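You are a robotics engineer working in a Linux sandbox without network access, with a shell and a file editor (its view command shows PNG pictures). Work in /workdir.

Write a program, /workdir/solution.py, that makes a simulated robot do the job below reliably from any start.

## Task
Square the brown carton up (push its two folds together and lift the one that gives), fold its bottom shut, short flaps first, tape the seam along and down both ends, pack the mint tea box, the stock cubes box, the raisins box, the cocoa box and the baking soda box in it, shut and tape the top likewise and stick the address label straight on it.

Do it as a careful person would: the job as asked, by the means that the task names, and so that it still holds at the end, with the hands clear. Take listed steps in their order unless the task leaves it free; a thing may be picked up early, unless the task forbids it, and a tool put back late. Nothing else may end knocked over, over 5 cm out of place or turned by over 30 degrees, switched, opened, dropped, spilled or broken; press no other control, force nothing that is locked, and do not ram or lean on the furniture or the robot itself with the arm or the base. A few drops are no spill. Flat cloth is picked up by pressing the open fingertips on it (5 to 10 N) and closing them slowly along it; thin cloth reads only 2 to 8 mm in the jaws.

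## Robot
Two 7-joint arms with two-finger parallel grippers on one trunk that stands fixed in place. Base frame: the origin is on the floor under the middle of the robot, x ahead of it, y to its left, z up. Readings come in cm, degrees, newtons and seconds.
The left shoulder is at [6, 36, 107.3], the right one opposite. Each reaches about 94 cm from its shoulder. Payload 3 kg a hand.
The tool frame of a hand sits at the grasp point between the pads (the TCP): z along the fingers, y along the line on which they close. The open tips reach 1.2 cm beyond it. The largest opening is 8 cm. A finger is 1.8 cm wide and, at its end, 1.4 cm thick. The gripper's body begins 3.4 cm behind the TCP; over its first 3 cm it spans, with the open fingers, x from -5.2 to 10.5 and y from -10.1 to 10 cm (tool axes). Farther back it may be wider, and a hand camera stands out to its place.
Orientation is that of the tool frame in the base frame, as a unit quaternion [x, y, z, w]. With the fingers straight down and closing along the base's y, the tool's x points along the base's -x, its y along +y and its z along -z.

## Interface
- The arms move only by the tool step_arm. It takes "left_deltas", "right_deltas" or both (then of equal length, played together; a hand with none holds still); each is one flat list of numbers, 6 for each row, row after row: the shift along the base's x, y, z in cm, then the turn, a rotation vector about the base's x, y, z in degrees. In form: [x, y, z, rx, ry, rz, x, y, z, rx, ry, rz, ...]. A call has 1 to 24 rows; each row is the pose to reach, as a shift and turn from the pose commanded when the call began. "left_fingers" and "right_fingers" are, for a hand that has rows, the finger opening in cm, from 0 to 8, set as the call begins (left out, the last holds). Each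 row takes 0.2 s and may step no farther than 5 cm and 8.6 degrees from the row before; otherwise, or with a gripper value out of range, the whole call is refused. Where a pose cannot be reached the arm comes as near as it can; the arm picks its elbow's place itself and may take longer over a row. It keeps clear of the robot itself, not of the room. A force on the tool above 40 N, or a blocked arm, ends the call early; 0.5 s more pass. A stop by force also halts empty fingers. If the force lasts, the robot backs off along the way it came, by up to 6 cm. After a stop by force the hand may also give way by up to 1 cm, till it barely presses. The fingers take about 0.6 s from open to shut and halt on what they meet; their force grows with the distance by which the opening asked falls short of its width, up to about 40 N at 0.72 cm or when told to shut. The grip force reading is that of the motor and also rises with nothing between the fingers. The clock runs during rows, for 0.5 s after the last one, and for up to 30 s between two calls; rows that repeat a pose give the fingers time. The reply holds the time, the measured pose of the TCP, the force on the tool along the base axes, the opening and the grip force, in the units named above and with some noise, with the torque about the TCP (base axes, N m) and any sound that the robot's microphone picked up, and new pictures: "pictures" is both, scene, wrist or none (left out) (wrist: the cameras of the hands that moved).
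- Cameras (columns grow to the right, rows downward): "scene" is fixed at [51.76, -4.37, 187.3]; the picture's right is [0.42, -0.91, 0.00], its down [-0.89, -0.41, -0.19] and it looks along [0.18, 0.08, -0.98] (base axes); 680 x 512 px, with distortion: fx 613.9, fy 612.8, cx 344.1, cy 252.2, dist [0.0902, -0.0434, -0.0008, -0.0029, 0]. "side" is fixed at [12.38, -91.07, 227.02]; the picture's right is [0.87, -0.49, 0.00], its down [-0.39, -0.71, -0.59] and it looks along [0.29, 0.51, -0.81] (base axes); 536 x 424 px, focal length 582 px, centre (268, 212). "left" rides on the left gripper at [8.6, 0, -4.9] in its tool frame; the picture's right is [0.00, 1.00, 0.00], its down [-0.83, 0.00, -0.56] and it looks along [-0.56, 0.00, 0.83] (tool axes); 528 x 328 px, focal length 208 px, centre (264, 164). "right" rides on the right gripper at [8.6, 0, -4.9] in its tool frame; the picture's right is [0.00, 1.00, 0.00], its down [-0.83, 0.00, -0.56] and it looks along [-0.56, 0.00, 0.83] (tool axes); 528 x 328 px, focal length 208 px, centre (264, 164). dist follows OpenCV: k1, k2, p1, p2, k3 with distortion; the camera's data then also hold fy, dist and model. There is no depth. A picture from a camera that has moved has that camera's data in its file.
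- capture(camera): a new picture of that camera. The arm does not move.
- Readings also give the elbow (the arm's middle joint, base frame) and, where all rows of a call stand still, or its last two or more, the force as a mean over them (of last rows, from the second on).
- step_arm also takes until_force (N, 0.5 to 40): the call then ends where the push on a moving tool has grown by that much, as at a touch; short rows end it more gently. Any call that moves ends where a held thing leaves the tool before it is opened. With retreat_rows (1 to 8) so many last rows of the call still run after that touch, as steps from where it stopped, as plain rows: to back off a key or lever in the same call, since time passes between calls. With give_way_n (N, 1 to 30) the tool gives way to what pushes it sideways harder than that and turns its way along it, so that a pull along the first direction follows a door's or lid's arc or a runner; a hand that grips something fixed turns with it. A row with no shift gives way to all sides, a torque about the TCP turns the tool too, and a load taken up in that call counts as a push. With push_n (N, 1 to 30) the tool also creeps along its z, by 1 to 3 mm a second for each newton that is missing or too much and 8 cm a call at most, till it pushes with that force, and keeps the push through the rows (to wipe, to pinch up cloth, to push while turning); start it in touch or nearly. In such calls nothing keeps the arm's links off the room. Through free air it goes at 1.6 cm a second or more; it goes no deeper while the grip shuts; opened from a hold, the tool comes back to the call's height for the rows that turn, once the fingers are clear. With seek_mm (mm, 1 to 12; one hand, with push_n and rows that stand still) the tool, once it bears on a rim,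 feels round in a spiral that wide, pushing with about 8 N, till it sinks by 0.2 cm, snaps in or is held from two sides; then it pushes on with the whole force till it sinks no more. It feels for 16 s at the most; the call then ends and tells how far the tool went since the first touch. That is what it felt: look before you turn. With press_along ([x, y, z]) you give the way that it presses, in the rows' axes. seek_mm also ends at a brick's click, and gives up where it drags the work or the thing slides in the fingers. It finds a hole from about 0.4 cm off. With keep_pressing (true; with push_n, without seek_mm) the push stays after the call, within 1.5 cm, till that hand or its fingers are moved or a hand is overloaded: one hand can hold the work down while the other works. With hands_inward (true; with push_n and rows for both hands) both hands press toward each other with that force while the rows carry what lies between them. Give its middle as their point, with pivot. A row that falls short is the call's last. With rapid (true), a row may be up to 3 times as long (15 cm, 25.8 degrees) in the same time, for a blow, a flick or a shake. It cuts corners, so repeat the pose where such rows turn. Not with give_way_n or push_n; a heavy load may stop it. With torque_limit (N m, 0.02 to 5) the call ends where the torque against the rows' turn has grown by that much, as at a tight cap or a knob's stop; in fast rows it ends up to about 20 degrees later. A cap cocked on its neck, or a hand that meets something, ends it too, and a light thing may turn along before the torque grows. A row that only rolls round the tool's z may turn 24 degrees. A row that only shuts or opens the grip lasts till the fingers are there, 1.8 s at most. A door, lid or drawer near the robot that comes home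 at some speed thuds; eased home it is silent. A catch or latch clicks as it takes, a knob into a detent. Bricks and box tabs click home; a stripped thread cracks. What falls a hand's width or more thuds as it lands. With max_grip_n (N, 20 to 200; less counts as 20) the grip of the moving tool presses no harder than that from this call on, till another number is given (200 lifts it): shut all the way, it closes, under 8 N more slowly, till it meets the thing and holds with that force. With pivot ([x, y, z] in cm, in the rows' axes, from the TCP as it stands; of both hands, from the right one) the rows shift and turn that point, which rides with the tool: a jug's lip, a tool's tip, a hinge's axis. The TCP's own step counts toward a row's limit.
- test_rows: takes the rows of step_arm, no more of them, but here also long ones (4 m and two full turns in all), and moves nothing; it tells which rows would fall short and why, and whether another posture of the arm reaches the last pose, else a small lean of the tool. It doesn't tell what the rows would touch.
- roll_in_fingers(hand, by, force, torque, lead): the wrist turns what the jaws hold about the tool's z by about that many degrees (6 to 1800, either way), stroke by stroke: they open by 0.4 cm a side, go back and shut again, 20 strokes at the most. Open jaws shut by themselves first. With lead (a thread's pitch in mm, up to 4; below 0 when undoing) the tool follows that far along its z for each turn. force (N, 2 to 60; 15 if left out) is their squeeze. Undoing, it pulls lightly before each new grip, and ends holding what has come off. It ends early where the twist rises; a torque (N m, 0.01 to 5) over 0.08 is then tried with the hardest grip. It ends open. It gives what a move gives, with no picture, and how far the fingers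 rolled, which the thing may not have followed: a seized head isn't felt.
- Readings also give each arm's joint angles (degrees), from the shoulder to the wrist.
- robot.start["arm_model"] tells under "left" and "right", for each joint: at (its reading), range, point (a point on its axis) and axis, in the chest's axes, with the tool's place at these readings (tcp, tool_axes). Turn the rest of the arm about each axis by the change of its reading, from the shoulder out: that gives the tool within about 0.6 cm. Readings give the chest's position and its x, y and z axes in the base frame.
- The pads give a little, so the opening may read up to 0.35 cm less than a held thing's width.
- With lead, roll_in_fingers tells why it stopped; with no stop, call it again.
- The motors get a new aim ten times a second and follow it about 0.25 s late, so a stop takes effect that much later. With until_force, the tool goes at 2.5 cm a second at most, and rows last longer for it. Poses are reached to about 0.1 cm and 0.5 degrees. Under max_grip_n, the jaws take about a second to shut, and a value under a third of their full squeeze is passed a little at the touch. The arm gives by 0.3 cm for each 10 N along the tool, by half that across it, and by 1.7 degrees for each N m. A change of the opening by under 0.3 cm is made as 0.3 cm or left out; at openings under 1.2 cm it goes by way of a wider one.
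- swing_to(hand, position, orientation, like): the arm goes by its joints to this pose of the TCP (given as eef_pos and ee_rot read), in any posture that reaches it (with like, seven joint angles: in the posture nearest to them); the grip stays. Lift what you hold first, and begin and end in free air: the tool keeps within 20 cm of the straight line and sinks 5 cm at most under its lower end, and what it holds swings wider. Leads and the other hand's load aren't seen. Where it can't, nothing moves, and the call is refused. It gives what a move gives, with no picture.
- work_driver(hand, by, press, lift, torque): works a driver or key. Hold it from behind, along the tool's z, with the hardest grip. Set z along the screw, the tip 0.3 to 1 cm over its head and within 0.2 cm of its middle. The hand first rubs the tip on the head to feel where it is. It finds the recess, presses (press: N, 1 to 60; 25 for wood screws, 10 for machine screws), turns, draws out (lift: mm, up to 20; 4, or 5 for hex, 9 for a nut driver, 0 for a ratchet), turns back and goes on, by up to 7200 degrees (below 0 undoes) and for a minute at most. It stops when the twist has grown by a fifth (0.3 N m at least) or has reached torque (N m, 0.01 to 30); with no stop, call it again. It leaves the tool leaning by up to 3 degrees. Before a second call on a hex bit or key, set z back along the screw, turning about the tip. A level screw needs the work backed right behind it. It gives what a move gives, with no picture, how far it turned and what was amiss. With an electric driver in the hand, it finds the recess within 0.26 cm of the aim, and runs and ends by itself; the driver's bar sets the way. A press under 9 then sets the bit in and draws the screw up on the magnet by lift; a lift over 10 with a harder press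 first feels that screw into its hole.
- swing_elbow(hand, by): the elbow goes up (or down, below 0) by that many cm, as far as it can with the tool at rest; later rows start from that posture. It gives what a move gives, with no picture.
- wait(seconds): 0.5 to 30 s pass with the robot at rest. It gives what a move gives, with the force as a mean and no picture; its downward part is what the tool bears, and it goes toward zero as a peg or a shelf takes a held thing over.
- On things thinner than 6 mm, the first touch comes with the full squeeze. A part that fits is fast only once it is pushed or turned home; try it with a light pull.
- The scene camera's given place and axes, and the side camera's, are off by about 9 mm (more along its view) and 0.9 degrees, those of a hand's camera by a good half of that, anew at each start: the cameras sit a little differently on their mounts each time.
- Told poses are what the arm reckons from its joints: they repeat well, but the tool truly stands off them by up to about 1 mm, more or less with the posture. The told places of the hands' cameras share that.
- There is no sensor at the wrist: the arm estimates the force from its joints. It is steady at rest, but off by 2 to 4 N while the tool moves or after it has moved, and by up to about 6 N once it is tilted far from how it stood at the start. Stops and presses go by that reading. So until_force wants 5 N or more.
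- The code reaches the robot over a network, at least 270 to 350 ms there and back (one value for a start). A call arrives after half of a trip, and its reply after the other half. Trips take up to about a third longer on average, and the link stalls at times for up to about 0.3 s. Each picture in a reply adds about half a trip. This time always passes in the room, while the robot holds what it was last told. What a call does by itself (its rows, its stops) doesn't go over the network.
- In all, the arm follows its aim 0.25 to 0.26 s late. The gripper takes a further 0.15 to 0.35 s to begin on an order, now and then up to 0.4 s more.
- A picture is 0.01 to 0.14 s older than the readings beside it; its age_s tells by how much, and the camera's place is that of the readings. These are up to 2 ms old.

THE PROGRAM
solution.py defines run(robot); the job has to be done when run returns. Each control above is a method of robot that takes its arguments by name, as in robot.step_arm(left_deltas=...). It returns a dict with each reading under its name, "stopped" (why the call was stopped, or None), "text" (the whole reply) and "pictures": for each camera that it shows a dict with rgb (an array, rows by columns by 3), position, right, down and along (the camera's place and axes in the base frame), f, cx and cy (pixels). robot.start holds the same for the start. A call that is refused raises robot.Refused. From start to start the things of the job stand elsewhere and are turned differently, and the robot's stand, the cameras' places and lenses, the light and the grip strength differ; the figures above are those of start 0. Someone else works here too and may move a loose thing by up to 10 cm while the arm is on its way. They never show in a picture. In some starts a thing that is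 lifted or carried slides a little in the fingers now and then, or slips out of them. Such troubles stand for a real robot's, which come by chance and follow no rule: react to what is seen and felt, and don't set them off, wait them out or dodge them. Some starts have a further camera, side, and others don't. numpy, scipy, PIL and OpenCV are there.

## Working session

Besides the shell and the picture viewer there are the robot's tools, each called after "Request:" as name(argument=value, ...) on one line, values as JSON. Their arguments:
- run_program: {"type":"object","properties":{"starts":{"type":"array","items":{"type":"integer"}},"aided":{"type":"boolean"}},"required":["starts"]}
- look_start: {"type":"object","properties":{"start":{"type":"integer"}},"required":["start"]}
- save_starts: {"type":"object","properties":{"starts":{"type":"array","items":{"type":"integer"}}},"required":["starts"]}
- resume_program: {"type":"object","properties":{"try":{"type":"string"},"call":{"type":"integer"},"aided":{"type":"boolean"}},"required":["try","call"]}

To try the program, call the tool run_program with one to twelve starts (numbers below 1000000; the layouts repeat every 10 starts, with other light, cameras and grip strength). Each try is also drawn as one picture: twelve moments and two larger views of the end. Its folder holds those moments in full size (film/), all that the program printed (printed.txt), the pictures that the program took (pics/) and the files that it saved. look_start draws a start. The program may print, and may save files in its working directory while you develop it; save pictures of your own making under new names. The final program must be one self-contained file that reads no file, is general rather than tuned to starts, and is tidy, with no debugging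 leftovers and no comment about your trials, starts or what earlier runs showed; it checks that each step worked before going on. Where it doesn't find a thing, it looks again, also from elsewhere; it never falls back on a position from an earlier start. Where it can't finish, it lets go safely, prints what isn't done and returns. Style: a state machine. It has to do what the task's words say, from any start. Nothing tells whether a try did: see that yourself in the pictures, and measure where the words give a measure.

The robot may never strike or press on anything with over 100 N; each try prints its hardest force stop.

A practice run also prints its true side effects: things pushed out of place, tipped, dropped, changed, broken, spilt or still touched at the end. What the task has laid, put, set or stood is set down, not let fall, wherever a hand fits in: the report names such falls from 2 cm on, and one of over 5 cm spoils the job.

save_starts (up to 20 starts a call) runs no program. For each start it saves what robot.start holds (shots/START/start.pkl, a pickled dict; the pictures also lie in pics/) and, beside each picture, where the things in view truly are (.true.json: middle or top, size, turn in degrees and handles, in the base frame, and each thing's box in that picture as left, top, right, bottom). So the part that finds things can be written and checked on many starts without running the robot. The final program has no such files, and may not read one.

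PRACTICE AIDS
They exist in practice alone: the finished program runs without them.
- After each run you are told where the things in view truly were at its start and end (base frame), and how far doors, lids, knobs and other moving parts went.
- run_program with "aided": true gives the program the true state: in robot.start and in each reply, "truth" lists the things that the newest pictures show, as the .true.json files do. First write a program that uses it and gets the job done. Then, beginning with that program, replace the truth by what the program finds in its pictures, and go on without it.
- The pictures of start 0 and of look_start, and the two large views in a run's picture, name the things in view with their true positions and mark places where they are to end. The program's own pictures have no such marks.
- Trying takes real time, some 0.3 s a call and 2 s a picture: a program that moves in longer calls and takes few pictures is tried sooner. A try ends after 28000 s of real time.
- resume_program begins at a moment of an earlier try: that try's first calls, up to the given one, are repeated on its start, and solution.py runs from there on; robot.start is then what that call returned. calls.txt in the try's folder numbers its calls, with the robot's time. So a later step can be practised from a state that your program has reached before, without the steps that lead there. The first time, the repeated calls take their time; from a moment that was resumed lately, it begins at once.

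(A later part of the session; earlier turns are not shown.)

```bash
cd /workdir; sed -n 1,400p src/e_job.py
```

```text
# ----------------------------------------------------------------------------------------------------------- the job

STEPS = ("square the carton up", "fold its bottom shut", "tape its bottom", "pack the boxes", "fold its top shut",
         "tape its top", "stick the label on")
TRIES = 4
SEAM = -12
LABEL_PLACE = pose((0, 3.4, TOP))
GUN_GRASP, GUN_OPENING = pose((5.6, 0, 0), DOWN), 4.2
PRESS, TAIL = 0.35, 4.9
PACK_LEAN = 26
HOVER = 8
END = LONG / 2 + CARD
STACKS = {"mint tea": 1, "stock cubes": -1, "raisins": -1, "cocoa": 1, "baking soda": -1}
LABEL_PITCH = 42
SPREAD_OPEN = (-48, -22, -48, -22)
Held = collections.namedtuple("Held", "thing origin width opening")
PARKED = {hand: pose((36, 34 * side, 106), DOWN) for hand, side in SIDES.items()}
PARKED_POSTURE = [0, -46, 0, 161, 0, 66, 0]
TAPING_POSTURE = {"right": [2, 44, 19, 70, 92, 54, 63]}
HOLDING_POSTURE = [14, 28, 0, 108, 77, 54, -135]


def inward_of(flap):
    return turn(Z, 90 * flap) @ Y


def leaning(flap, lean, camera):
    """Fingers down with the camera to this side, and the wrist leant out over a flap's hinge."""
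    return turn(np.cross(inward_of(flap), Z), lean) @ axes(-Z, camera)


def flap_contact(flap, angle, reach, face=1):
    """A point on a flap's outer (1) or inner (-1) face and the normal there, in the carton's frame."""
    inward = inward_of(flap)
    hinge = -inward * (WIDE, LONG)[flap % 2] / 2 + Z * (LONG_HINGE, SHORT_HINGE)[flap % 2]
    outside = Z * sin(angle) - inward * cos(angle)
    return hinge + reach * (inward * sin(angle) + Z * cos(angle)) + outside * CARD * (face > 0), face * outside


def level_slope(corner):
    """The slope of the lower long wall at which both folds of a half-opened carton are equally high."""
    return np.degrees(np.arctan2(WIDE * sin(corner), LONG + WIDE * cos(corner)))


def on_folds(corner, slope, squeeze, slide=0.0, sink=0.0, lean=(0, 0)):
    """Both hands on the folds of a carton that is being opened, in the frame of the flat carton on the table."""
    low = np.array([0, (WIDE - LONG) / 2 + slide, CARD - sink])
    out = Y * (0.3 * sin(corner / 2) - squeeze)
    left = low + LONG * np.array([0, cos(slope), sin(slope)]) + out
    right = low + WIDE * np.array([0, -cos(corner - slope), sin(corner - slope)]) - out
    upright = {"left": axes(-Z, Y), "right": turn(Z, -70) @ DOWN}
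    tilt = {"left": turn(X, -lean[0]), "right": turn(X, lean[1])}
    return {"left": pose(left + tilt["left"] @ [0, 0.9, 1.0], tilt["left"] @ upright["left"]),
            "right": pose(right + tilt["right"] @ [0, -1.32, 0.5], tilt["right"] @ upright["right"])}


def gun_at(x, height, tilt):
    """The tape gun with its roller over the seam, this high above the top; tilt 0 points it straight down."""
    R = axes(-Y, sin(tilt) * X - cos(tilt) * Z)
    return pose(np.array([x, 0, TOP + height]) - R @ ROLLER, R)


def on_long_walls(turned, squeeze, lift):
    """Both hands on the long walls of a carton that is being turned over, in the frame of its place on the table."""
    height = np.interp(turned, [0, 180], [BOTTOM_UP - 1.6, UPRIGHT + 1.6]) - TABLE + lift
    hands = {}
    for hand, side in SIDES.items():
        R = turn(Y, turned) @ axes(-side * Y, -Z) @ turn(Y, np.interp(turned, [0, 180], [36, -30]))
        hands[hand] = tip_on(R, np.array([0, side * (WIDE / 2 + CARD - squeeze), height]), side * Y)
    return hands


def on_label(past, height):
    """The hand with its fingertips this far past the label's near end and this high above it, in the label's frame."""
    R = turn(Y, -LABEL_PITCH) @ axes(-Z, -Y)
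    return pose(np.array([past - LABEL_LONG / 2, 0, height]) - TIP * R[:, 2], R)


def ways_of(frame, stances):
    return {hand: [frame @ stance[hand] for stance in stances] for hand in stances[0]}


def goals_of(frame, stance):
    return {hand: frame @ T for hand, T in stance.items()}


class Job:
    """Each state is a method that does one step, checks it and returns the next state."""

    def __init__(self, robot):
        self.arms = Arms(robot)
        self.lenses = {camera: np.zeros(7) for camera in ("scene",) + HANDS}
        self.carton = Carton([70, 4, 0, 2, 0, 0, 0, 0])
        self.gun, self.label = Gun([66, -25, 0]), Label([66, -38, 0])
        self.boxes = [Box(name, [72, 30, 0]) for name in BOXES]
        self.packed, self.held, self.steps = [], {}, list(STEPS)
        self.edge = self.left_limit = self.spot = self.gun_grasp = self.gun_home = None

    # Looking

    def view(self, camera):
        picture = self.arms.robot.capture(camera=camera)["pictures"][camera]
        return View(picture, self.lenses[camera], self.arms.solids(forearms=camera == "scene"))

    def things(self):
        return [self.carton, self.gun, self.label] + self.boxes

    def obstacles(self, *but):
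        return [solid for thing in self.things() if thing not in but for solid in thing.solids()]

    def floor(self):
        """A height at which a hand passes over everything."""
        return np.vstack(self.obstacles())[:, 2].max() + 2.5

    def travel(self, goals, like=None, **options):
        """Takes hands to their goals over everything, but a load as low as the things on its way allow."""
        for hand in self.held if list(self.held) == list(goals) else ():
            others = self.obstacles(self.held[hand].thing)
            for floor in np.arange(TABLE + 2.5, self.floor(), 3):
                way = self.arms.route(hand, goals[hand], floor, (like or {}).get(hand))
                if way and self.arms.clears(hand, way[:-1], others) and self.arms.apart({hand: way}):
                    if self.arms.follow({hand: way}, **options):
                        return
                    break
        self.arms.travel(goals, self.floor(), like=like, **options)

    def park(self, *hands):
        """Takes hands out of the way, and their arms back to an easy posture if they have drifted from it."""
        self.travel({hand: PARKED[hand] for hand in hands or HANDS})
        for hand in hands or HANDS:
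            if hand not in self.held and np.abs(self.arms.read(hand, "joint angles") - PARKED_POSTURE).max() > 22:
                self.arms.swing(hand, PARKED[hand], PARKED_POSTURE)

    def views_from(self, target, stations):
        """The views of hands that look at the target from these azimuths (each to its own side), elevations and distances."""
        goals = {}
        for hand, (azimuth, elevation, away) in stations.items():
            tries = (view_pose(target, SIDES[hand] * (azimuth + by), elevation - by / 4, away + by / 5) for by in range(0, 80, 10))
            goals[hand] = next((T for T in tries if self.arms.reaches(hand, T)), None)
        goals = {hand: self.arms.raised(hand, T, self.floor()) for hand, T in goals.items() if T is not None}
        self.travel(goals)
        return [self.view(hand) for hand in goals]

    def look_for(self, thing, views, hands, radius=14):
        """Finds a thing in these views, or else from above and from other sides."""
        taken = self.carton.solids() + self.gun.solids() if thing in self.boxes else []
        if locate(thing, views, radius, taken):
            return
        self.park()
        views = [self.view("scene")]
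        for station in (None, (160, 55, 34), (110, 45, 34)):
            if station:
                views += self.views_from(thing.pose()[:3, 3], {hand: station for hand in hands})
            if locate(thing, views[::-1], 28, taken):
                return
        raise Trouble(f"the {thing.name} is not to be seen")

    def look_at_carton(self, corner=3.0, flaps=(6, 6, 6, 6)):
        """Measures the carton from both sides; corner and flaps say how far those angles may be from the expected."""
        self.carton.spread[3:] = corner, *flaps
        middle = self.carton.pose()[:3, 3]
        views = self.views_from(middle, {hand: (120 + side * self.carton.numbers[2], 42, 36) for hand, side in SIDES.items()})
        views.insert(0, self.view("scene"))
        self.look_for(self.carton, views, HANDS)
        return views

    def approach_carton(self, stance, **options):
        """Takes the hands to a stance at the carton and makes sure from there that the carton has stayed in its place."""
        self.travel(stance(), **options)
        if not self.carton_in_place():
            self.look_at_carton()
            self.travel(stance(), **options)

    def carton_in_place(self):
        return fit(self.carton.shape, self.carton.numbers, self.carton.spread / 20, [self.view("scene")], reaches=(3, 3))[1] > LIKELY

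    def take_carton(self):
        """Presses both hands on the standing carton's long walls; returns how far on_long_walls has turned for that."""
        turned = 180 * (self.carton.height == UPRIGHT)
        like = dict.fromkeys(HANDS, HOLDING_POSTURE + turned * np.eye(7)[6])
        self.park()
        self.approach_carton(lambda: goals_of(self.flat_frame(), on_long_walls(turned, -3, 0.1)), opening=8, like=like)
        for hand in HANDS:
            self.arms.lift_elbow(hand)
        self.arms.move(goals_of(self.flat_frame(), on_long_walls(turned, -0.3, 0)), step=1, hold=2)
        self.arms.move(goals_of(self.flat_frame(), on_long_walls(turned, 0.4, 0)), step=0.4, hold=3)
        return turned

    def bring_carton_back(self):
        """Slides the standing carton back to its spot if it has left it."""
        if np.max(np.divide(gap(self.flat_frame(), self.flat_frame(self.spot)), (2.5, 7))) > 1:
            turned = self.take_carton()
            self.arms.move(ways_of(np.eye(4), [goals_of(blend(self.flat_frame(), self.flat_frame(self.spot), share), on_long_walls(turned, 0.4, 0.1))
                                               for share in np.linspace(0, 1, 6)]), step=1, degrees=2, hold=2)
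            self.carton.numbers[:3] = self.spot
            self.arms.move(goals_of(self.flat_frame(), on_long_walls(turned, -4, 0.1)), step=1.5)
            self.look_at_carton()

    def flat_frame(self, numbers=None):
        return level(*(self.carton.numbers if numbers is None else numbers)[:3], TABLE)

    # Holding

    def take(self, hand, thing, width, opening):
        """Shuts the fingers on a thing of this width and notes where it came from."""
        T = self.arms.aim[hand]
        self.held[hand] = Held(thing, T, width, opening)
        self.arms.load[hand] = [apply(np.linalg.inv(T), solid) for solid in thing.solids()]
        self.arms.grip(hand, 0)
        expect(self.holds(hand), f"the {thing.name} is not in the fingers")

    def holds(self, hand):
        return abs(self.arms.read(hand, "opening") - self.held[hand].width) < min(0.6, self.held[hand].width - 0.08)

    def let_go(self, hand):
        self.arms.load[hand] = []
        self.arms.grip(hand, self.held.pop(hand).opening)

    def set_down(self, hand, T):
        """Carries what the hand holds to this pose of the hand, lowers it until it stands, lets go and rises."""
        self.travel({hand: shifted(T, Z * 3)}, step=3.5, degrees=7)
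        expect(self.holds(hand), f"the {self.held[hand].thing.name} has left the fingers")
        self.arms.touch(hand, shifted(T, -Z * 1.5), step=0.2, force=7)
        self.let_go(hand)
        self.arms.shift([hand], Z * 5, step=2)

    # Boxes

    def grasps(self, box, packing):
        """Poses of the left hand round a box, in its frame, with their openings. For packing it is taken by its ends."""
        for lean in (PACK_LEAN,) if packing else (0, 15, 28, 40, 50, -15):
            for quarter in (1, 3) if packing else range(4):
                R = turn(Z, 90 * quarter) @ turn(Y, -lean) @ axes(-Z, X)
                tips = turn(Z, 90 * quarter) @ [-0.6 * packing, 0, box.size[2] / 2 - min(1.8, box.size[2] - 1.3)]
                yield pose(tips - TIP * R[:, 2], R), min(box.size[1 - quarter % 2] + 2, 8)

    def can_take(self, T, opening, obstacles):
        return (apply(T, np.vstack(hand_solids(opening)))[:, 2].min() > TABLE + 0.4
                and self.arms.reaches("left", T, shifted(T, Z * 22))
                and clearance(hand_at(opening, T, shifted(T, Z * HOVER)), obstacles) > 0.5)

    def usable_grasps(self, box, packing, obstacles, numbers=None):
        return (grasp for grasp in self.grasps(box, packing) if self.can_take(box.pose(numbers) @ grasp[0], grasp[1], obstacles))

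    def hover(self, box, grasp, opening):
        """Takes the left hand over a box and looks at it from there; returns whether it stands where it was thought to."""
        before = box.pose()
        self.travel({"left": shifted(before @ grasp, Z * HOVER)}, opening=opening)
        self.look_for(box, [self.view("left")], ["left"])
        return np.max(np.divide(gap(before, box.pose()), (1.5, 10))) < 1 and gap(self.arms.aim["left"], before @ grasp)[0] < HOVER + 1

    def pick(self, box, grasp, opening):
        """Takes a box, unless it turns out to stand elsewhere."""
        if not self.hover(box, grasp, opening):
            return False
        T = box.pose() @ grasp
        self.arms.move({"left": [shifted(T, Z * 5), shifted(T, Z * 3)]}, step=2)
        expect(not self.arms.touch("left", T, step=0.6, force=10), f"the fingers do not get round the {box.name} box")
        self.take("left", box, np.abs(grasp[:3, 1]) @ box.size, opening)
        self.arms.shift(["left"], Z * 5, step=2)
        return True

    def drag(self, box):
        """Drags a box that the fingers do not get round, by its top, to the nearest place where they do."""
        others, top = self.obstacles(box), apply(box.pose(), Z * box.size[2] / 2)
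        for far, way in itertools.product((4, 7, 10, 14), range(0, 360, 30)):
            by = far * np.array([cos(way), sin(way), 0])
            numbers = box.numbers + by
            swept = np.vstack(box.solids(box.numbers + by / 4) + box.solids(numbers))
            if self.on_table(numbers) and clearance([swept], others) > 0.5 and any(self.usable_grasps(box, False, others, numbers)):
                for lean, side in itertools.product((0, 15, 28, 40, 50), (0, -30, 30, -60, 60, 90)):
                    T = tip_on(turn(Z, side) @ turn(Y, -lean) @ DOWN, top, Z)
                    if self.can_take(T, 0, others) and self.can_take(shifted(T, by), 0, others):
                        if self.hover(box, np.linalg.inv(box.pose()) @ T, 0):
                            self.arms.touch("left", shifted(T, -Z), step=0.4, force=6)
                            self.arms.move({"left": [shifted(self.arms.aim["left"], share * by - Z * 0.25) for share in (0, 1)]}, step=0.8)
                            self.arms.shift(["left"], Z * 5, step=2)
                            box.numbers = numbers
                        return
        raise Trouble(f"the {box.name} box cannot be reached")

    def on_table(self, place):
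        return self.edge + 5 < place[0] < 94 and place[1] < self.left_limit + 1

    def move_aside(self, box, keep_out):
        """Sets a box down clear of the solids to keep out of, and where the hand can take it for packing."""
        others, opened = self.obstacles(box), self.opened_carton().solids()
        later = self.obstacles(box, self.carton) + opened
        places = [np.array([x, y, 0]) for x in np.arange(self.edge + 6, 86, 2.0) for y in np.arange(self.left_limit, self.spot[1] + 18, -2.0)]
        places.sort(key=lambda place: np.hypot(*(place - box.numbers)[:2]) - 2 * min(place[1] - self.spot[1], 28))
        grasps = list(self.usable_grasps(box, False, others))
        if not grasps:
            return self.drag(box)
        for room, place, yaw in itertools.product((3, 1), places, (0, 180, 45, -135, -45, 135, 90, -90)):
            numbers = place + [0, 0, yaw]
            if clearance(box.solids(numbers), others + keep_out) > room and any(self.usable_grasps(box, True, later, numbers)):
                for grasp, opening in grasps:
                    if self.can_take(box.pose(numbers) @ grasp, opening, others):
                        if self.pick(box, grasp, opening):
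                            self.set_down("left", box.pose(numbers) @ grasp)
                            box.numbers = numbers
                        return
        raise Trouble(f"there is no room for the {box.name} box")

    # The tape gun

    def look_at_gun(self):
        """Takes the right hand over the gun's handle and measures the gun from there."""
        for _ in range(3):
            before = self.gun.pose()
            self.travel({"right": before @ shifted(GUN_GRASP, Z * 12)}, opening=GUN_OPENING)
            view = self.view("right")
            self.look_for(self.gun, [view], ["right"])
            if gap(before, self.gun.pose())[0] < 1.5 and gap(self.arms.aim["right"], before @ GUN_GRASP)[0] < 13:
                return
        raise Trouble("the tape gun does not stay in its place")

    def free_place(self, numbers):
        """The nearest place for the gun at which the hand has room to take it deep in the fingers."""
        others = self.obstacles(self.gun)
        moves = sorted((np.array([x, y, 0]) for x in np.arange(-9, 9.5) for y in np.arange(-9, 9.5)), key=np.linalg.norm)
        for by in moves:
            T = self.gun.pose(numbers + by) @ GUN_GRASP
            room = hand_at(GUN_OPENING, T, shifted(T, Z * HOVER))
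            if clearance(room + self.gun.solids(numbers + by), others) > 0.8 or (not by.any() and clearance(room, others) > 0.3):
                return numbers + by
        raise Trouble("there is no room for the hand at the tape gun")

    def grip_gun(self, grasp):
        T = self.gun.pose() @ grasp
        self.arms.move({"right": shifted(T, Z * 3.5)}, step=2.5)
        expect(not self.arms.touch("right", T, step=0.6, force=10), "the fingers do not get round the gun's handle")
        self.take("right", self.gun, 2.2, GUN_OPENING)

    def follow_gun(self):
        """Measures how the gun lies in the fingers now; returns whether it can be worked like that."""
        def grasp(slid):
            return pose((-slid[0], 0, slid[1])) @ GUN_GRASP @ pose(R=turn(Y, slid[2]))

        def shape(slid):
            return placed(self.arms.at("right") @ np.linalg.inv(grasp(slid)), self.gun.parts())

        view, slid, support = self.view("right"), np.zeros(3), 0
        for guess in itertools.product((0, 3, 6, 10), (0,), (0, 15, 35, 60)):
            if support < SURE:
                slid, support = max((slid, support), fit(shape, guess, [2, 0.5, 8], [view]), key=lambda fitted: fitted[1])
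        expect(self.holds("right") and support > LIKELY, "the gun has left the fingers")
        self.gun_grasp = grasp(slid)
        self.arms.load["right"] = [apply(np.linalg.inv(self.gun.pose() @ self.gun_grasp), solid) for solid in self.gun.solids()]
        return np.all(np.abs(slid) < (2, 1, 6))

    def slide_gun(self, numbers):
        """Slides the gun over the table by the top of its handle, where the hand's body passes over the feeder."""
        grasp = shifted(GUN_GRASP, Z * 1.5)
        self.grip_gun(grasp)
        self.arms.move({"right": self.gun.pose(numbers) @ grasp}, step=0.6, degrees=3)
        self.let_go("right")
        self.gun.numbers = numbers.copy()
        self.arms.shift(["right"], Z * 5, step=2)

    # The flat carton

    def opened_carton(self):
        return Carton([*self.spot, 90, *SPREAD_OPEN], UPRIGHT)

    def opening_room(self, numbers):
        """The room that the flat carton takes up on its way to this place, and the hands at its folds there."""
        frame, slab = self.flat_frame(numbers), centred(HIGH + 2 * FLAP, LONG + WIDE, 1.5) + Z * 0.75
        room = [np.vstack([apply(self.flat_frame(), slab), apply(frame, slab)])]
        for stance in (on_folds(2, 0, -1.2), on_folds(98, 0.5, 0, slide=-11, lean=(38, 8))):
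            room += hand_at(4, frame @ stance["left"]) + hand_at(0, frame @ stance["right"])
        return room

    def opening_place(self):
        """The place for the flat carton that needs the least moving about."""
        here = self.carton.numbers[:3]
        fixed = self.gun.solids() + self.label.solids()
        places = [here] + [np.array([x, y, 0]) for x in np.arange(self.spot[0], 72, 2.0) for y in np.arange(-6, 20, 2.0)]
        margin = min(1, clearance(self.opening_room(here)[:1], fixed) - 0.2)
        best, least = None, np.inf
        for place in sorted(places, key=lambda place: np.hypot(*(place - here)[:2])):
            moved = place is not here
            cost = np.hypot(*(place - here)[:2]) + abs(place[2]) / 2 + 4 * moved
            if cost < least and abs(place[2]) < 10 and place[1] > -7:
                room = self.opening_room(place)
                if clearance(room[1:], fixed) > 0.6 + 0.6 * moved and clearance(room[:1], fixed) >= margin:
                    cost += 12 * sum(clearance(box.solids(), room) < 1 for box in self.boxes)
                    best, least = (place, cost) if cost < least else (best, least)
        expect(best is not None, "there is no room to open the carton")
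        return best

    # States

    def survey(self):
        """Finds the flat carton, sets the cameras right by it, and finds everything else."""
        for lens in self.lenses.values():
            lens[:] = 0
        self.arms.travel(PARKED, 100, opening=8)
        views = [self.view("scene")]
```

```bash
cd /workdir; sed -n 400,802p src/e_job.py
```

```text
        views = [self.view("scene")]
        places = search(views[0], self.carton.shape, self.carton.numbers, 25, self.carton.turns)
        if places:
            self.carton.numbers = places[0][0]
        middle = self.carton.pose()[:3, 3]
        near, beside, above = (165, 50, 36), (100, 36, 40), (135, 68, 30)
        for stations in ((near, beside), (beside, near), (beside, above), (above, beside)):
            views += self.views_from(middle, dict(zip(HANDS, stations)))
        if not places:
            self.look_for(self.carton, views[::-1], HANDS, radius=25)
        for reaches in ((20, 20, 14, 14, 9, 9, 6), (4, 3, 3)):
            for hand in HANDS:
                centre_on_fingers([view for view in views if view.lens is self.lenses[hand]])
            self.carton.numbers, support = fit(self.carton.shape, self.carton.numbers, self.carton.spread, views, self.lenses, reaches)
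        expect(support > SURE, "the views of the flat carton do not agree")
        for thing in self.things()[1:]:
            self.look_for(thing, views[:1], ["left" if thing in self.boxes else "right"], radius=27)
        self.edge = front_edge(views[0], self.things())
        self.left_limit = max(box.numbers[1] for box in self.boxes)
        aside = max(self.gun.numbers[1] + 22, -1)
        self.spot = np.array([max(63 - aside / 2, self.edge + 9.5), aside, SEAM])
        return self.make_room

    def make_room(self):
        """Moves the boxes aside that stand in the carton's way, or that the open carton would hide."""
        for _ in range(2 * len(self.boxes)):
            work = apply(level(*self.spot, TABLE), block((-16, 20), (-13, 14), (0, 20)))
            keep_out = self.opening_room(self.opening_place()) + [work]
            hidden = self.opened_carton().solids()
            in_the_way = [box for box in self.boxes if clearance(box.solids(), keep_out) < 1 or not any(self.usable_grasps(box, False, hidden))]
            if not in_the_way:
                return self.slide_flat
            self.move_aside(max(in_the_way, key=lambda box: any(self.usable_grasps(box, False, self.obstacles(box)))), keep_out)
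        raise Trouble("boxes are still in the way")

    def slide_flat(self):
        """Slides the flat carton to where both hands get at its folds."""
        place = self.opening_place()
        if np.array_equal(place, self.carton.numbers[:3]):
            return self.square_up

        def stance(numbers, height):
            return goals_of(self.flat_frame(numbers), {hand: pose((-2, 11.5 * side, height + 2.2 - 0.1 * side), axes(-Z, side * Y))
                                                       for hand, side in SIDES.items()})

        self.approach_carton(lambda: stance(self.carton.numbers, 8), opening=0)
        start = self.carton.numbers[:3]
        self.arms.move(stance(start, 1.4), step=2)
        self.arms.move(stance(start, 0), step=0.5, hold=2)
        self.arms.move(ways_of(np.eye(4), [stance(start + share * (place - start), 0) for share in (0.25, 0.5, 0.75, 1)]), step=1, degrees=2)
        self.arms.shift(HANDS, Z * 6)
        self.carton.numbers[:3] = place
        self.look_at_carton(corner=0.1, flaps=(0.1,) * 4)
        return self.make_room

    def square_up(self):
        """Pushes the folds together, lifts the left one, bends the carton past square and lays it on a long wall."""
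        self.approach_carton(lambda: goals_of(shifted(self.flat_frame(), Z * 8), on_folds(2, 0, -1.2)), opening={"left": 4, "right": 0})
        frame = self.flat_frame()

        def opened(corner):
            return on_folds(corner, max(13, level_slope(corner)), squeeze=np.interp(corner, [15, 40], [0.6, 0.1]),
                            slide=np.interp(corner, [40, 125], [0, -11]), sink=np.interp(corner, [20, 50], [0, 0.8]),
                            lean=(np.interp(corner, [50, 125], [0, 38]), np.interp(corner, [50, 125], [0, 18])))

        def laid(share):
            corner = 102 - 4 * share
            hands = on_folds(corner, level_slope(corner) * (1 - share) + 0.5 * share, 0.2, -11, 0.8 * (1 - share), (38, 18 - 10 * share))
            return {"left": shifted(hands["left"], Z * max(2.3 - hands["left"][2, 3], 0)), "right": shifted(hands["right"], -Z * 0.8 * share)}

        gently = dict(step=1.2, degrees=4)
        self.arms.move(goals_of(shifted(frame, Z * 1.2), on_folds(2, 0, -1.2)), step=2.5)
        self.arms.move(goals_of(shifted(frame, Z * 0.1), on_folds(2, 0, -1.2)), step=0.3)
        self.arms.move(goals_of(frame, on_folds(2, 0, 0.6)), hold=2, **gently)
        self.arms.move(ways_of(frame, [on_folds(2 + slope, slope, 0.6) for slope in (0.5, 1, 2, 3, 5, 7, 9, 11, 13)]), **gently)
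        self.arms.move(ways_of(frame, [opened(corner) for corner in range(18, 133, 3)]), **gently)
        self.arms.wait(12)
        self.arms.move(ways_of(frame, [opened(132) | on_folds(corner, level_slope(corner), 0.2, -11, 0.8, (38, 18)) for corner in range(126, 101, -6)]
                               + [laid(share) for share in np.linspace(0, 1, 12)[1:]]), hold=2, **gently)
        self.arms.shift(["right"], frame[:3, :3] @ [0, -4, 1], step=1.5)
        self.arms.shift(["left"], frame[:3, :3] @ [0, 2, 4], step=1.5)
        self.carton.numbers[:4] = *apply(frame, [0, -3.5, 0])[:2], self.carton.numbers[2], 90
        self.look_at_carton(corner=12)
        expect(abs(self.carton.numbers[3] - 90) < 15, "the carton is not square")
        return self.stand_up

    def stand_up(self):
        """Takes the lying carton by a flap and stands it on its place, bottom up."""
        def grasp():
            x, y, _ = WIDE / 2 * np.array([cos(self.carton.numbers[3]), sin(self.carton.numbers[3]), 0])
            return pose((x, y + CARD / 2, 10.3), axes(-Z, X))

        self.park("left")
        self.approach_carton(lambda: {"right": self.carton.pose() @ shifted(grasp(), Z * 6)}, opening=3.5)
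        lying, held = self.carton.pose(), grasp()
        self.arms.move({"right": lying @ held}, step=2)
        self.take("right", self.carton, CARD, 3.5)

        def at(x, y, height, pitch, yaw):
            return pose((x, y, height), turn(Z, yaw) @ turn(Y, pitch) @ LYING) @ held

        x, y, _ = self.spot
        near = min(x, 62)
        self.arms.shift(["right"], Z * 6, step=1.5)
        self.arms.move({"right": [at(near, y, 89, 0, 0), at(near, y, 90.5, 30, 0), at(near, y, 90.5, 60, 0), at(near, y, 89, 90, 0)]}, step=2, degrees=6)
        self.arms.move({"right": [at(near + share * (x - near), y, 88.5, 90, share * (SEAM - 90)) for share in (0.25, 0.5, 0.75, 1)]}, degrees=6)
        self.arms.move({"right": at(x, y, BOTTOM_UP - 0.05, 90, SEAM - 90)}, step=0.5, hold=2)
        self.let_go("right")
        self.arms.shift(["right"], Z * 6)
        self.carton = Carton([*self.spot, self.carton.numbers[3], 0, 0, 0, 0], BOTTOM_UP)
        self.look_at_carton(corner=6)
        self.done("square the carton up")
        return self.fold_short_flaps

    def fold_short_flaps(self):
        """Bends both short flaps well past level and holds them there, so that they stay about level."""
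        def stance(angle, back=0.0):
            hands = {}
            for hand, flap in (("right", 1), ("left", 3)):
                point, normal = flap_contact(flap, angle, np.interp(angle, [-10, 0, 45, 90, 135], [6.8, 6.2, 5.0, 3.8, 3.9]))
                leans = (leaning(flap, lean, turn(Z, 12) @ Y * SIDES[hand]) for lean in range(15, -41, -5))
                hands[hand] = self.arms.first_reached(hand, (
                    self.carton.pose() @ tip_on(R, point + back * normal, normal, 8, np.sign(R[:, 1] @ inward_of(flap))) for R in leans))
            return hands

        def hover():
            return {hand: shifted(T, Z * 5) for hand, T in stance(first, 2).items()}

        first = min(self.carton.numbers[5], self.carton.numbers[7], 0)
        self.approach_carton(hover, opening=8)
        self.arms.move(stance(first, 2), step=2.5)
        self.arms.move(ways_of(np.eye(4), [stance(angle) for angle in [*np.arange(first, 152, 10), 156, 163]]), step=1.5, degrees=5)
        self.arms.wait(8)
        bent = all(gap(self.arms.at(hand), self.arms.aim[hand])[0] < 1 for hand in HANDS)
        self.carton.numbers[[5, 7]] = 95
        self.arms.move(ways_of(np.eye(4), [stance(angle) for angle in range(150, 79, -10)] + [hover()]), step=2, degrees=5)
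        expect(bent, "a short flap is not bent far enough")
        self.look_at_carton()
        return self.fold_long_flaps

    def fold_long_flaps(self):
        """Folds both long flaps shut and holds them there, so that they stay more than half shut."""
        def stance(angle, back=0.0):
            hands = {}
            for hand, flap in (("right", 0), ("left", 2)):
                point, normal = flap_contact(flap, angle, 4.5)
                hands[hand] = self.carton.pose() @ tip_on(leaning(flap, 35, -inward_of(flap)), point + back * normal, normal, 6)
            return hands

        first = min(self.carton.numbers[4], self.carton.numbers[6], 0)
        self.approach_carton(lambda: {hand: shifted(T, Z * 7) for hand, T in stance(first, 3).items()}, opening=6)
        self.arms.move(stance(first, 3), step=2.5)
        self.arms.move(ways_of(np.eye(4), [stance(angle) for angle in np.linspace(first, 70, 8)]), step=0.5, until_force=14)
        self.arms.move(ways_of(np.eye(4), [stance(angle) for angle in (80, 90, 95)]), step=1.5, hold=2)
        self.arms.wait(5)
        self.arms.move({hand: shifted(self.arms.aim[hand], self.carton.pose()[:3, :3] @ [0, 5 * side, 9]) for hand, side in SIDES.items()}, step=2)
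        self.carton.numbers[[4, 6]] = 52
        self.look_at_carton(flaps=(15, 0.1, 15, 0.1))
        expect(min(self.carton.numbers[[4, 6]]) > 40, "the long flaps stand too far open")
        self.done("fold its top shut" if self.carton.height == UPRIGHT else "fold its bottom shut")
        return self.take_gun

    def take_gun(self):
        """Takes the tape gun deep in the fingers, after sliding it out from beside the label's feeder if need be."""
        self.bring_carton_back()
        self.park()
        self.look_at_gun()
        if self.gun_home is None:
            self.gun_home = self.gun.numbers.copy()
        for _ in range(2):
            free = self.free_place(self.gun.numbers)
            if not np.array_equal(free, self.gun.numbers):
                self.slide_gun(free)
                self.look_at_gun()
        self.grip_gun(GUN_GRASP)
        self.gun_grasp = GUN_GRASP
        self.arms.shift(["right"], Z * 2.5, step=1)
        return self.tape

    def tape(self):
        """Rolls the tape up the far end, along the seam and down the near end while the left hand holds the carton."""
        def gun(*place):
            return self.carton.pose() @ gun_at(*place) @ self.gun_grasp

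        def roll(*places, **options):
            self.arms.move({"right": [gun(*place) for place in places]}, **options)

        def feel(*place):
            """Moves the roller toward a place until it meets the carton; returns where it is then."""
            expect(self.arms.touch("right", gun(*place), step=0.1, force=6), "the roller does not meet the carton")
            return apply(np.linalg.inv(self.carton.pose()) @ self.arms.aim["right"] @ np.linalg.inv(self.gun_grasp), ROLLER)

        def holding(place, height, aside=0):
            R, x, y = place
            return self.carton.pose() @ tip_on(R, np.array([x, y + aside, TOP + height]), Z, 4)

        near, beside, middle = (turn(Y, -15) @ DOWN, -9, 0), (turn(X, -45) @ axes(-Z, Y), 6, 5), (turn(X, -35) @ axes(-Z, Y), 4, 0)
        low, sideways = TABLE + 3 + ROLLER_RADIUS - self.carton.height - TOP, self.carton.pose()[:3, 1]
        self.travel({"right": shifted(gun(END + 4, low, 0), -18 * sideways)}, step=3, degrees=6, like=TAPING_POSTURE)
        self.arms.lift_elbow("right")
        expect(self.carton_in_place(), "the carton has been moved")
        roll((END + 4, low, 0), step=3)
        self.travel({"left": holding(near, 7)}, opening=4)
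        self.arms.move({"left": holding(near, -0.5)}, step=1, hold=2)
        expect(self.follow_gun(), "the gun has slid in the fingers")

        self.arms.sounds.clear()
        roll((END + 4, -TAIL, 0), step=2)
        roll((END + 1.75, -TAIL, 0), step=1, hold=2)
        roll((END + 0.2, -TAIL, 0), step=0.3, hold=2)
        roll((END + 0.2, 0, 0), step=0.6, hold=2)
        roll((END + 0.6, 1, 3), (END + 0.2, 2.0, 6), (END - 1, 2.2, 8), step=0.6, degrees=3, hold=2)

        self.gun_grasp = shifted(self.gun_grasp, X * (TOP + ROLLER_RADIUS - feel(END - 1, -0.5, 8)[2]))
        top = ROLLER_RADIUS - PRESS
        roll((END - 1, top, 8), (END - 7, top, 8), step=0.6, hold=2)
        self.arms.move({"left": [holding(near, 4), holding(near, 4, 18), holding(beside, 5, 12), holding(beside, 2)]})
        self.arms.lift_elbow("left")
        self.arms.move({"left": holding(beside, -0.8)}, step=0.7, hold=2)
        roll((END - 12, top, 0), (0.3 - END, top, 0), step=0.8, degrees=2, hold=2)
        roll((-END - 0.8, 1.6, 15), (-END - 2, 0.9, 40), (-END - 2.3, -0.9, 80), step=3, degrees=6)

        self.arms.move({"left": [holding(beside, 1.5), holding(middle, 1.5), holding(middle, 0.4), holding(middle, -0.7)]}, step=1.5, hold=1)
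        roll((-END - 0.45, -0.9, 80), (0.1 - END, -TAIL, 80), step=0.4, hold=1)
        roll((-END - 0.1, -TAIL, 58), (-END - 0.2, -TAIL, 35), step=3, degrees=6)
        roll((-END - (3 if "snap" in self.arms.sounds else 11), -TAIL, 35), step=2)
        self.arms.move({"left": [holding(middle, 5), holding(middle, 8, 22)],
                        "right": [self.arms.aim["right"], shifted(self.arms.aim["right"], -20 * sideways)]}, step=3.5)
        self.carton.numbers[4:] = 90
        return self.return_gun

    def return_gun(self):
        """Lays the gun back where it was found."""
        self.gun.numbers = self.free_place(self.gun_home)
        self.set_down("right", self.gun.pose() @ self.gun_grasp)
        if not np.array_equal(self.gun.numbers, self.gun_home):
            self.slide_gun(self.gun_home)
        self.gun_home = None
        return self.check_tape

    def check_tape(self):
        """Looks at the seam and at both ends, and has them taped again where tape is missing."""
        views = self.look_at_carton(flaps=(15, 0.1, 15, 0.1))
        expect(min(self.carton.numbers[[4, 6]]) > 72, "the long flaps are not shut")
        self.carton.numbers[4:] = 90
        for hand, other, flap in (("left", "right", 3), ("right", "left", 1)):
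            out = -inward_of(flap)
            poses = (self.carton.pose() @ pose(Z * (TOP + 8) + out * (END + 1), leaning(flap, lean, out)) for lean in range(0, -41, -5))
            self.park(other)
            self.travel({hand: self.arms.first_reached(hand, poses)}, opening=8)
            views.append(self.view(hand))
        expect(not bare_places(self.carton, views), "tape is missing")
        self.done("tape its top" if self.carton.height == UPRIGHT else "tape its bottom")
        return self.take_label if self.carton.height == UPRIGHT else self.turn_over

    def turn_over(self):
        """Holds the carton between both hands, lifts it and rolls it over its ends."""
        self.bring_carton_back()
        self.take_carton()
        frame = self.flat_frame()
        lifts = [(0, 2), (20, 5), *[(turned, 7.5) for turned in range(45, 136, 15)], (150, 7), (165, 5), (180, 2)]
        self.arms.move(ways_of(frame, [on_long_walls(turned, 0.4, lift) for turned, lift in lifts]), step=2, degrees=5, hold=2)
        self.arms.move(goals_of(frame, on_long_walls(180, 0.4, 0)), step=0.5, hold=2)
        self.arms.move(goals_of(frame, on_long_walls(180, -4, 0.1)), step=1.5)
        self.carton = Carton([*self.carton.numbers[:3], 180 - self.carton.numbers[3], 0, 0, 0, 0], UPRIGHT)
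        self.look_at_carton()
        return self.spread_flaps

    def spread_flaps(self):
        """Bends the top flaps outward, so that the hand fits in with a box."""
        def stance(flaps, angle, back=0.0):
            hands = {}
            for hand, flap in zip(("right", "left"), flaps):
                point, normal = flap_contact(flap, angle, 5.3, face=-1)
                aside = turn(X, -12 * (flap == 3))
                leans = (aside @ leaning(flap, lean, -X if flap % 2 else -inward_of(flap)) for lean in range(20, -41, -5))
                hands[hand] = self.arms.first_reached(hand, (self.carton.pose() @ tip_on(R, point + back * normal, normal) for R in leans))
            return hands

        for flaps, last in (((0, 2), -80), ((1, 3), -42)):
            first = max(*self.carton.numbers[4:][list(flaps)], 0)
            self.approach_carton(lambda: {hand: shifted(T, Z * 6) for hand, T in stance(flaps, first, 2).items()}, opening=0)
            self.arms.move(stance(flaps, first, 2), step=2)
            self.arms.move(ways_of(np.eye(4), [stance(flaps, angle) for angle in np.linspace(first, last, 8)]), step=1.5, degrees=5)
            self.arms.wait(4)
            self.arms.move(ways_of(np.eye(4), [stance(flaps, 0.7 * last), stance(flaps, 0.45 * last, 1)]), step=1.5, degrees=5)
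            self.carton.numbers[4:][list(flaps)] = 0.58 * last
        self.look_at_carton(flaps=(12,) * 4)
        expect(np.all(self.carton.numbers[4:] < (-30, -6, -30, -6)), "the flaps do not stay open")
        self.park("right")
        return self.pack

    def pack(self):
        """Puts the next box on one of two stacks in the carton's middle, where the short flaps pass them."""
        box = self.boxes[0]
        grasp, opening = next(self.usable_grasps(box, True, self.obstacles(box)), (None, None))
        if grasp is None:
            self.move_aside(box, [])
            return self.pack
        if not self.pick(box, grasp, opening):
            return self.pack
        side = STACKS[box.name]
        below = sum(other.size[2] for other in self.packed if STACKS[other.name] == side)
        place = self.carton.pose() @ level(0, 3.3 * side, 0 if grasp[1, 0] * side > 0 else 180, CARD - TOP + below + box.size[2] / 2)
        self.set_down("left", place @ grasp)
        self.packed.append(self.boxes.pop(0))
        if self.boxes:
            return self.pack
        self.done("pack the boxes")
        self.look_at_carton()
        return self.fold_short_flaps

    def take_label(self):
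        """Pinches the end of the label that stands out from its feeder and peels it off."""
        self.park()
        for _ in range(3):
            before = self.label.pose()
            self.travel({"right": before @ on_label(-2, 6)}, opening=3)
            self.look_for(self.label, [self.view("right")], ["right"])
            if gap(before, self.label.pose())[0] < 1.5:
                break
        T = self.label.pose()
        self.arms.move({"right": [T @ on_label(-2, 3), T @ on_label(-1.5, 1.2), T @ on_label(1.6, 0.1)]}, step=1)
        self.arms.grip("right", 0)
        self.arms.move({"right": [T @ on_label(1.6, 1.5), T @ on_label(1.6, 5)]}, step=0.5)
        self.arms.move({"right": T @ on_label(-2, 14)}, step=1)
        return self.lay_label

    def lay_label(self):
        """Sets the label's far end on the carton, rolls the rest down and lets go."""
        self.approach_carton(lambda: {"right": self.carton.pose() @ LABEL_PLACE @ on_label(1.8, 12)})
        place = self.carton.pose() @ LABEL_PLACE
        self.arms.move({"right": [place @ on_label(*at) for at in ((4.5, 8), (4.3, 6.5), (3.2, 5), (2.6, 3.5), (2.2, 2.2))]}, step=0.5, hold=2)
        self.arms.grip("right", 2)
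        self.arms.move({"right": place @ on_label(-3, 2.8)}, step=0.5)
        self.arms.move({"right": place @ on_label(-8, 8)}, step=2)
        return self.press_label

    def press_label(self):
        """Finds the label on the carton and presses it on from end to end."""
        views = self.look_at_carton(flaps=(0.1,) * 4)
        place = self.carton.pose() @ LABEL_PLACE
        label = Label([*place[:2, 3], yaw_of(place)], place[2, 3])
        expect(locate(label, views, 8, []), "the label is not on the carton")

        def touch(x, height):
            return label.pose() @ pose((x, 0, TIP + height), DOWN)

        self.travel({"right": touch(5, 2)}, opening=3)
        for x in np.linspace(5, -5, 7):
            self.arms.move({"right": [touch(x, 1), touch(x, 0.2), touch(x, -0.5)]}, step=0.8, hold=3)
            self.arms.move({"right": touch(x, 1)}, step=0.8)
        expect(abs(wrap(label.numbers[2] - yaw_of(place))) < 8, "the label is not straight")
        self.done("stick the label on")
        return None

    # The machine

    def done(self, step):
        self.steps = [other for other in self.steps if other != step]

    def clear_hands(self):
        """Puts back what the hands hold and takes them away from the work."""
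        self.arms.aim = {hand: self.arms.at(hand) for hand in HANDS}
        for hand in list(self.held):
            if self.holds(hand):
                self.set_down(hand, self.held[hand].origin)
            else:
                self.let_go(hand)
        self.park()

    def state_after_trouble(self, state):
        """Looks at how the carton stands now and returns the state to go on with."""
        if state in (self.survey, self.make_room, self.pack):
            return state
        self.look_at_carton(corner=12, flaps=(20,) * 4)
        if not self.carton.height:
            return self.stand_up if abs(self.carton.numbers[3] - 90) < 15 else self.make_room
        if state in (self.fold_long_flaps, self.take_gun, self.tape, self.return_gun, self.check_tape):
            shut = self.carton.numbers[[4, 6]]
            return self.take_gun if min(shut) > 40 else self.fold_long_flaps if max(shut) > 20 else self.fold_short_flaps
        return state

    def run(self, state=None):
        state, troubles = state or self.survey, collections.Counter()
        try:
            while state:
                try:
                    state = state()
                except Trouble as trouble:
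                    print(f"{state.__name__}: {trouble}")
                    troubles[state.__name__] += 1
                    self.clear_hands()
                    expect(troubles[state.__name__] < TRIES, "too many tries")
                    state = self.state_after_trouble(state)
            self.clear_hands()
        except Trouble as trouble:
            print(f"Giving up: {trouble}")
        print(f"Not done: {'; '.join(self.steps)}" if self.steps else "The carton is packed, taped and labelled.")


def run(robot):
    Job(robot).run()
```

```bash
cd /workdir/dev; cat build.py; cat st.sh lg.sh; cat vo.py; ls; nproc
```

```text
#!/usr/bin/env python3
"""build.py [final] | [resume=run:call] [stop=a,b] [start=name] [patch=code] [quiet]"""
import sys,glob,re,base64,zlib,py_compile
src=''.join(open(f).read() for f in sorted(glob.glob('/workdir/src/[a-z]_*.py')))
o=dict(a.split('=',1) if '=' in a else (a,1) for a in sys.argv[1:])
if o.get('patch','').startswith('@'): o['patch']=open(o['patch'][1:]).read()
if 'final' not in o:
    states=re.findall(r'    def (\w+)\(self\):',src[src.index('    # States'):src.index('    # The machine')])
    res=''
    if 'resume' in o:
        run,call=o['resume'].split(':')
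        f=sorted(glob.glob(f'/workdir/runs/{run}*/state_{int(call):03d}_*.pkl') if call.isdigit() else glob.glob(f'/workdir/runs/{run}*/state_*_{call}.pkl'))[-1]
        print(f); res=base64.b64encode(zlib.compress(open(f,'rb').read())).decode()
    import pickle; src+=f"\nMODEL={pickle.load(open('/workdir/shots/1/start.pkl','rb'))['arm_model']!r}"
    src+=f"\nSTATES_={states!r}\nRESUME={res!r}\nSTOP={o.get('stop','').split(',')!r}\nSTART={o.get('start')!r}\nPATCH={o.get('patch','')!r}\nVERBOSE={'quiet' not in o}\n"+open('/workdir/dev/hook.py').read()
open('/workdir/solution.py','w').write(src); py_compile.compile('/workdir/solution.py',doraise=True)
#!/bin/bash
# st.sh run : states and troubles
for d in /workdir/runs/$1*; do echo -n "$(basename $d): "; awk '/^#[0-9]+ /{n=substr($1,2)+0} /^== /{printf "%s@%d ",$2,n} /^!! /{printf "[!!%d] ",n}' $d/log.txt; echo; done
#!/bin/bash
# lg.sh run(048_start0) from-call to-call [width] [q] : compact log
awk -v a=$2 -v b=$3 '/^#[0-9]+ /{n=substr($1,2)+0} n>=a&&n<=b' /workdir/runs/$1*/log.txt | grep -v " capture " | grep -v "^   carton" | sed -E 's/ t=[0-9.]+//; s/step_arm //; s/ +/ /g; s/\[ /[/g; s/left_fingers/lf/; s/right_fingers/rf/; s/stops so far: [0-9]+ ;//; s/\((left|right) hand\): the force on the tool changed.*/TOUCH/; s/out of reach, approached as far as the arm can/OOR/; s/the commanded pose.*//; s/ n=[0-9]+//g; s/\. /.0 /g; s/\(1 is at the shoulder\)//' | sed -E "s/ o=[0-9.]+//g; s/\\.0 \\]/.0]/g" | ( case "$5" in q) sed -E 's/ M=\[[^]]*\]//g';; m) sed -E 's/ q=\[[^]]*\]//g';; *) sed -E 's/ [qM]=\[[^]]*\]//g';; esac ) | cut -c1-${4:-220}
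import pickle,glob,json,sys,time
from PIL import Image
for f in sorted(glob.glob('/workdir/src/[a-e]_*.py')): exec(compile(open(f).read(),f,'exec'))
np.set_printoptions(precision=2, suppress=True, linewidth=200)
def save(im,f='/workdir/v/a.png'): Image.fromarray(np.clip(np.asarray(im),0,255).astype(np.uint8)).save(f)
def tool(r,h): return pose(r[h+'_eef_pos'],Rotation.from_quat(r[h+'_ee_rot']).as_matrix())
def solids(r): return [apply(tool(r,h),s) for h in ('left','right') for s in hand_solids(r[h+'_opening'])]
def views_of(run,lens,pat='*'):
    out=[]
    for f in sorted(glob.glob(f'/workdir/runs/{run}/snap_{pat}.pkl')):
        s=pickle.load(open(f,'rb')); cam=list(s['pictures'])[0]
        if cam=='side': continue
        v=View(s['pictures'][cam],lens[cam],solids(s['reading'])); v.cam=cam; v.truth={t['name']:t for t in s.get('truth',[])}; out.append(v)
    return out
def draw(v,shape,k=1.5,reach=4,crop=False):
    im=cv2.resize(np.clip(v.rgb*(0.6+0.4*v.open_pixels()[...,None]),0,255).astype(np.uint8),None,fx=k,fy=k,interpolation=cv2.INTER_CUBIC)
    pts,edge,clear=v.edges(shape,reach)
    at=v.project(along_edges(np.vstack([c for c,_ in shape]),pts))
    for a,e,c in zip(at,edge,clear):
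        d=np.linalg.norm(a-e)
        cv2.circle(im,tuple(int(x*16) for x in a*k-0.5),20,(0,255,0) if c and d<1.5 else (255,0,0),-1,cv2.LINE_AA,4)
        if c and d>0.7: cv2.line(im,tuple(int(x*16) for x in a*k-0.5),tuple(int(x*16) for x in (a+(e-a)*4)*k-0.5),(0,255,255),1,cv2.LINE_AA,4)
    if crop and len(at):
        lo=np.maximum(at.min(0)*k-25,0).astype(int); hi=(at.max(0)*k+25).astype(int); im=im[lo[1]:hi[1],lo[0]:hi[0]]
    return im
def sheet(ims,cols=3,f='/workdir/v/a.png'):
    h=max(i.shape[0] for i in ims); w=max(i.shape[1] for i in ims)
    M=np.zeros((-(-len(ims)//cols)*h,cols*w,3),np.uint8)
    for k,i in enumerate(ims): M[k//cols*h:k//cols*h+i.shape[0],k%cols*w:k%cols*w+i.shape[1]]=i
    save(M,f)
def newlens(): return {c:np.zeros(7) for c in ('scene','left','right')}
def thawed(o):
    if isinstance(o, tuple) and len(o) == 3 and isinstance(o[0], str) and o[0] == "obj":
        t = object.__new__(globals()[o[1]]); t.__dict__.update({k: thawed(v) for k, v in o[2].items()}); return t
    if isinstance(o, list): return [thawed(v) for v in o]
    if isinstance(o, dict): return {k: thawed(v) for k, v in o.items()}
    return o
def getview(run,n):
    d=pickle.load(open(glob.glob(f'/workdir/runs/{run}*/view_{n:03d}.pkl')[0],'rb'))
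    v=View(d['picture'],d['lens'],d['solids']); v.truth=d['truth']; v.job=thawed(d['job']); v.cam=d['camera']; return v
def getstate(run,name,k=-1): return thawed(pickle.load(open(sorted(glob.glob(f'/workdir/runs/{run}*/state_*_{name}.pkl'))[k],'rb'))[2])
base.py
build.py
cam.py
devlib.py
e1.py
e10.py
e11.py
e12.py
e13.py
e14.py
e15.py
e16.py
e17.py
e18.py
e19.py
e2.py
e20.py
e21.py
e22.py
e23.py
e3.py
e30.py
e31.py
e32.py
e33.py
e4.py
e5.py
e6.py
e7.py
e8.py
e9.py
ed.py
fitcam.py
g1.py
g2.py
hook.py
kin.py
lay.py
lens.pkl
lg.sh
mk.sh
mont.py
off.py
p1.py
p2.py
sh.py
st.sh
t.py
t10.py
t11.py
t12.py
t2.py
t3.py
t4.py
t5.py
t6.py
t7.py
t8.py
t9.py
vo.py
2
```

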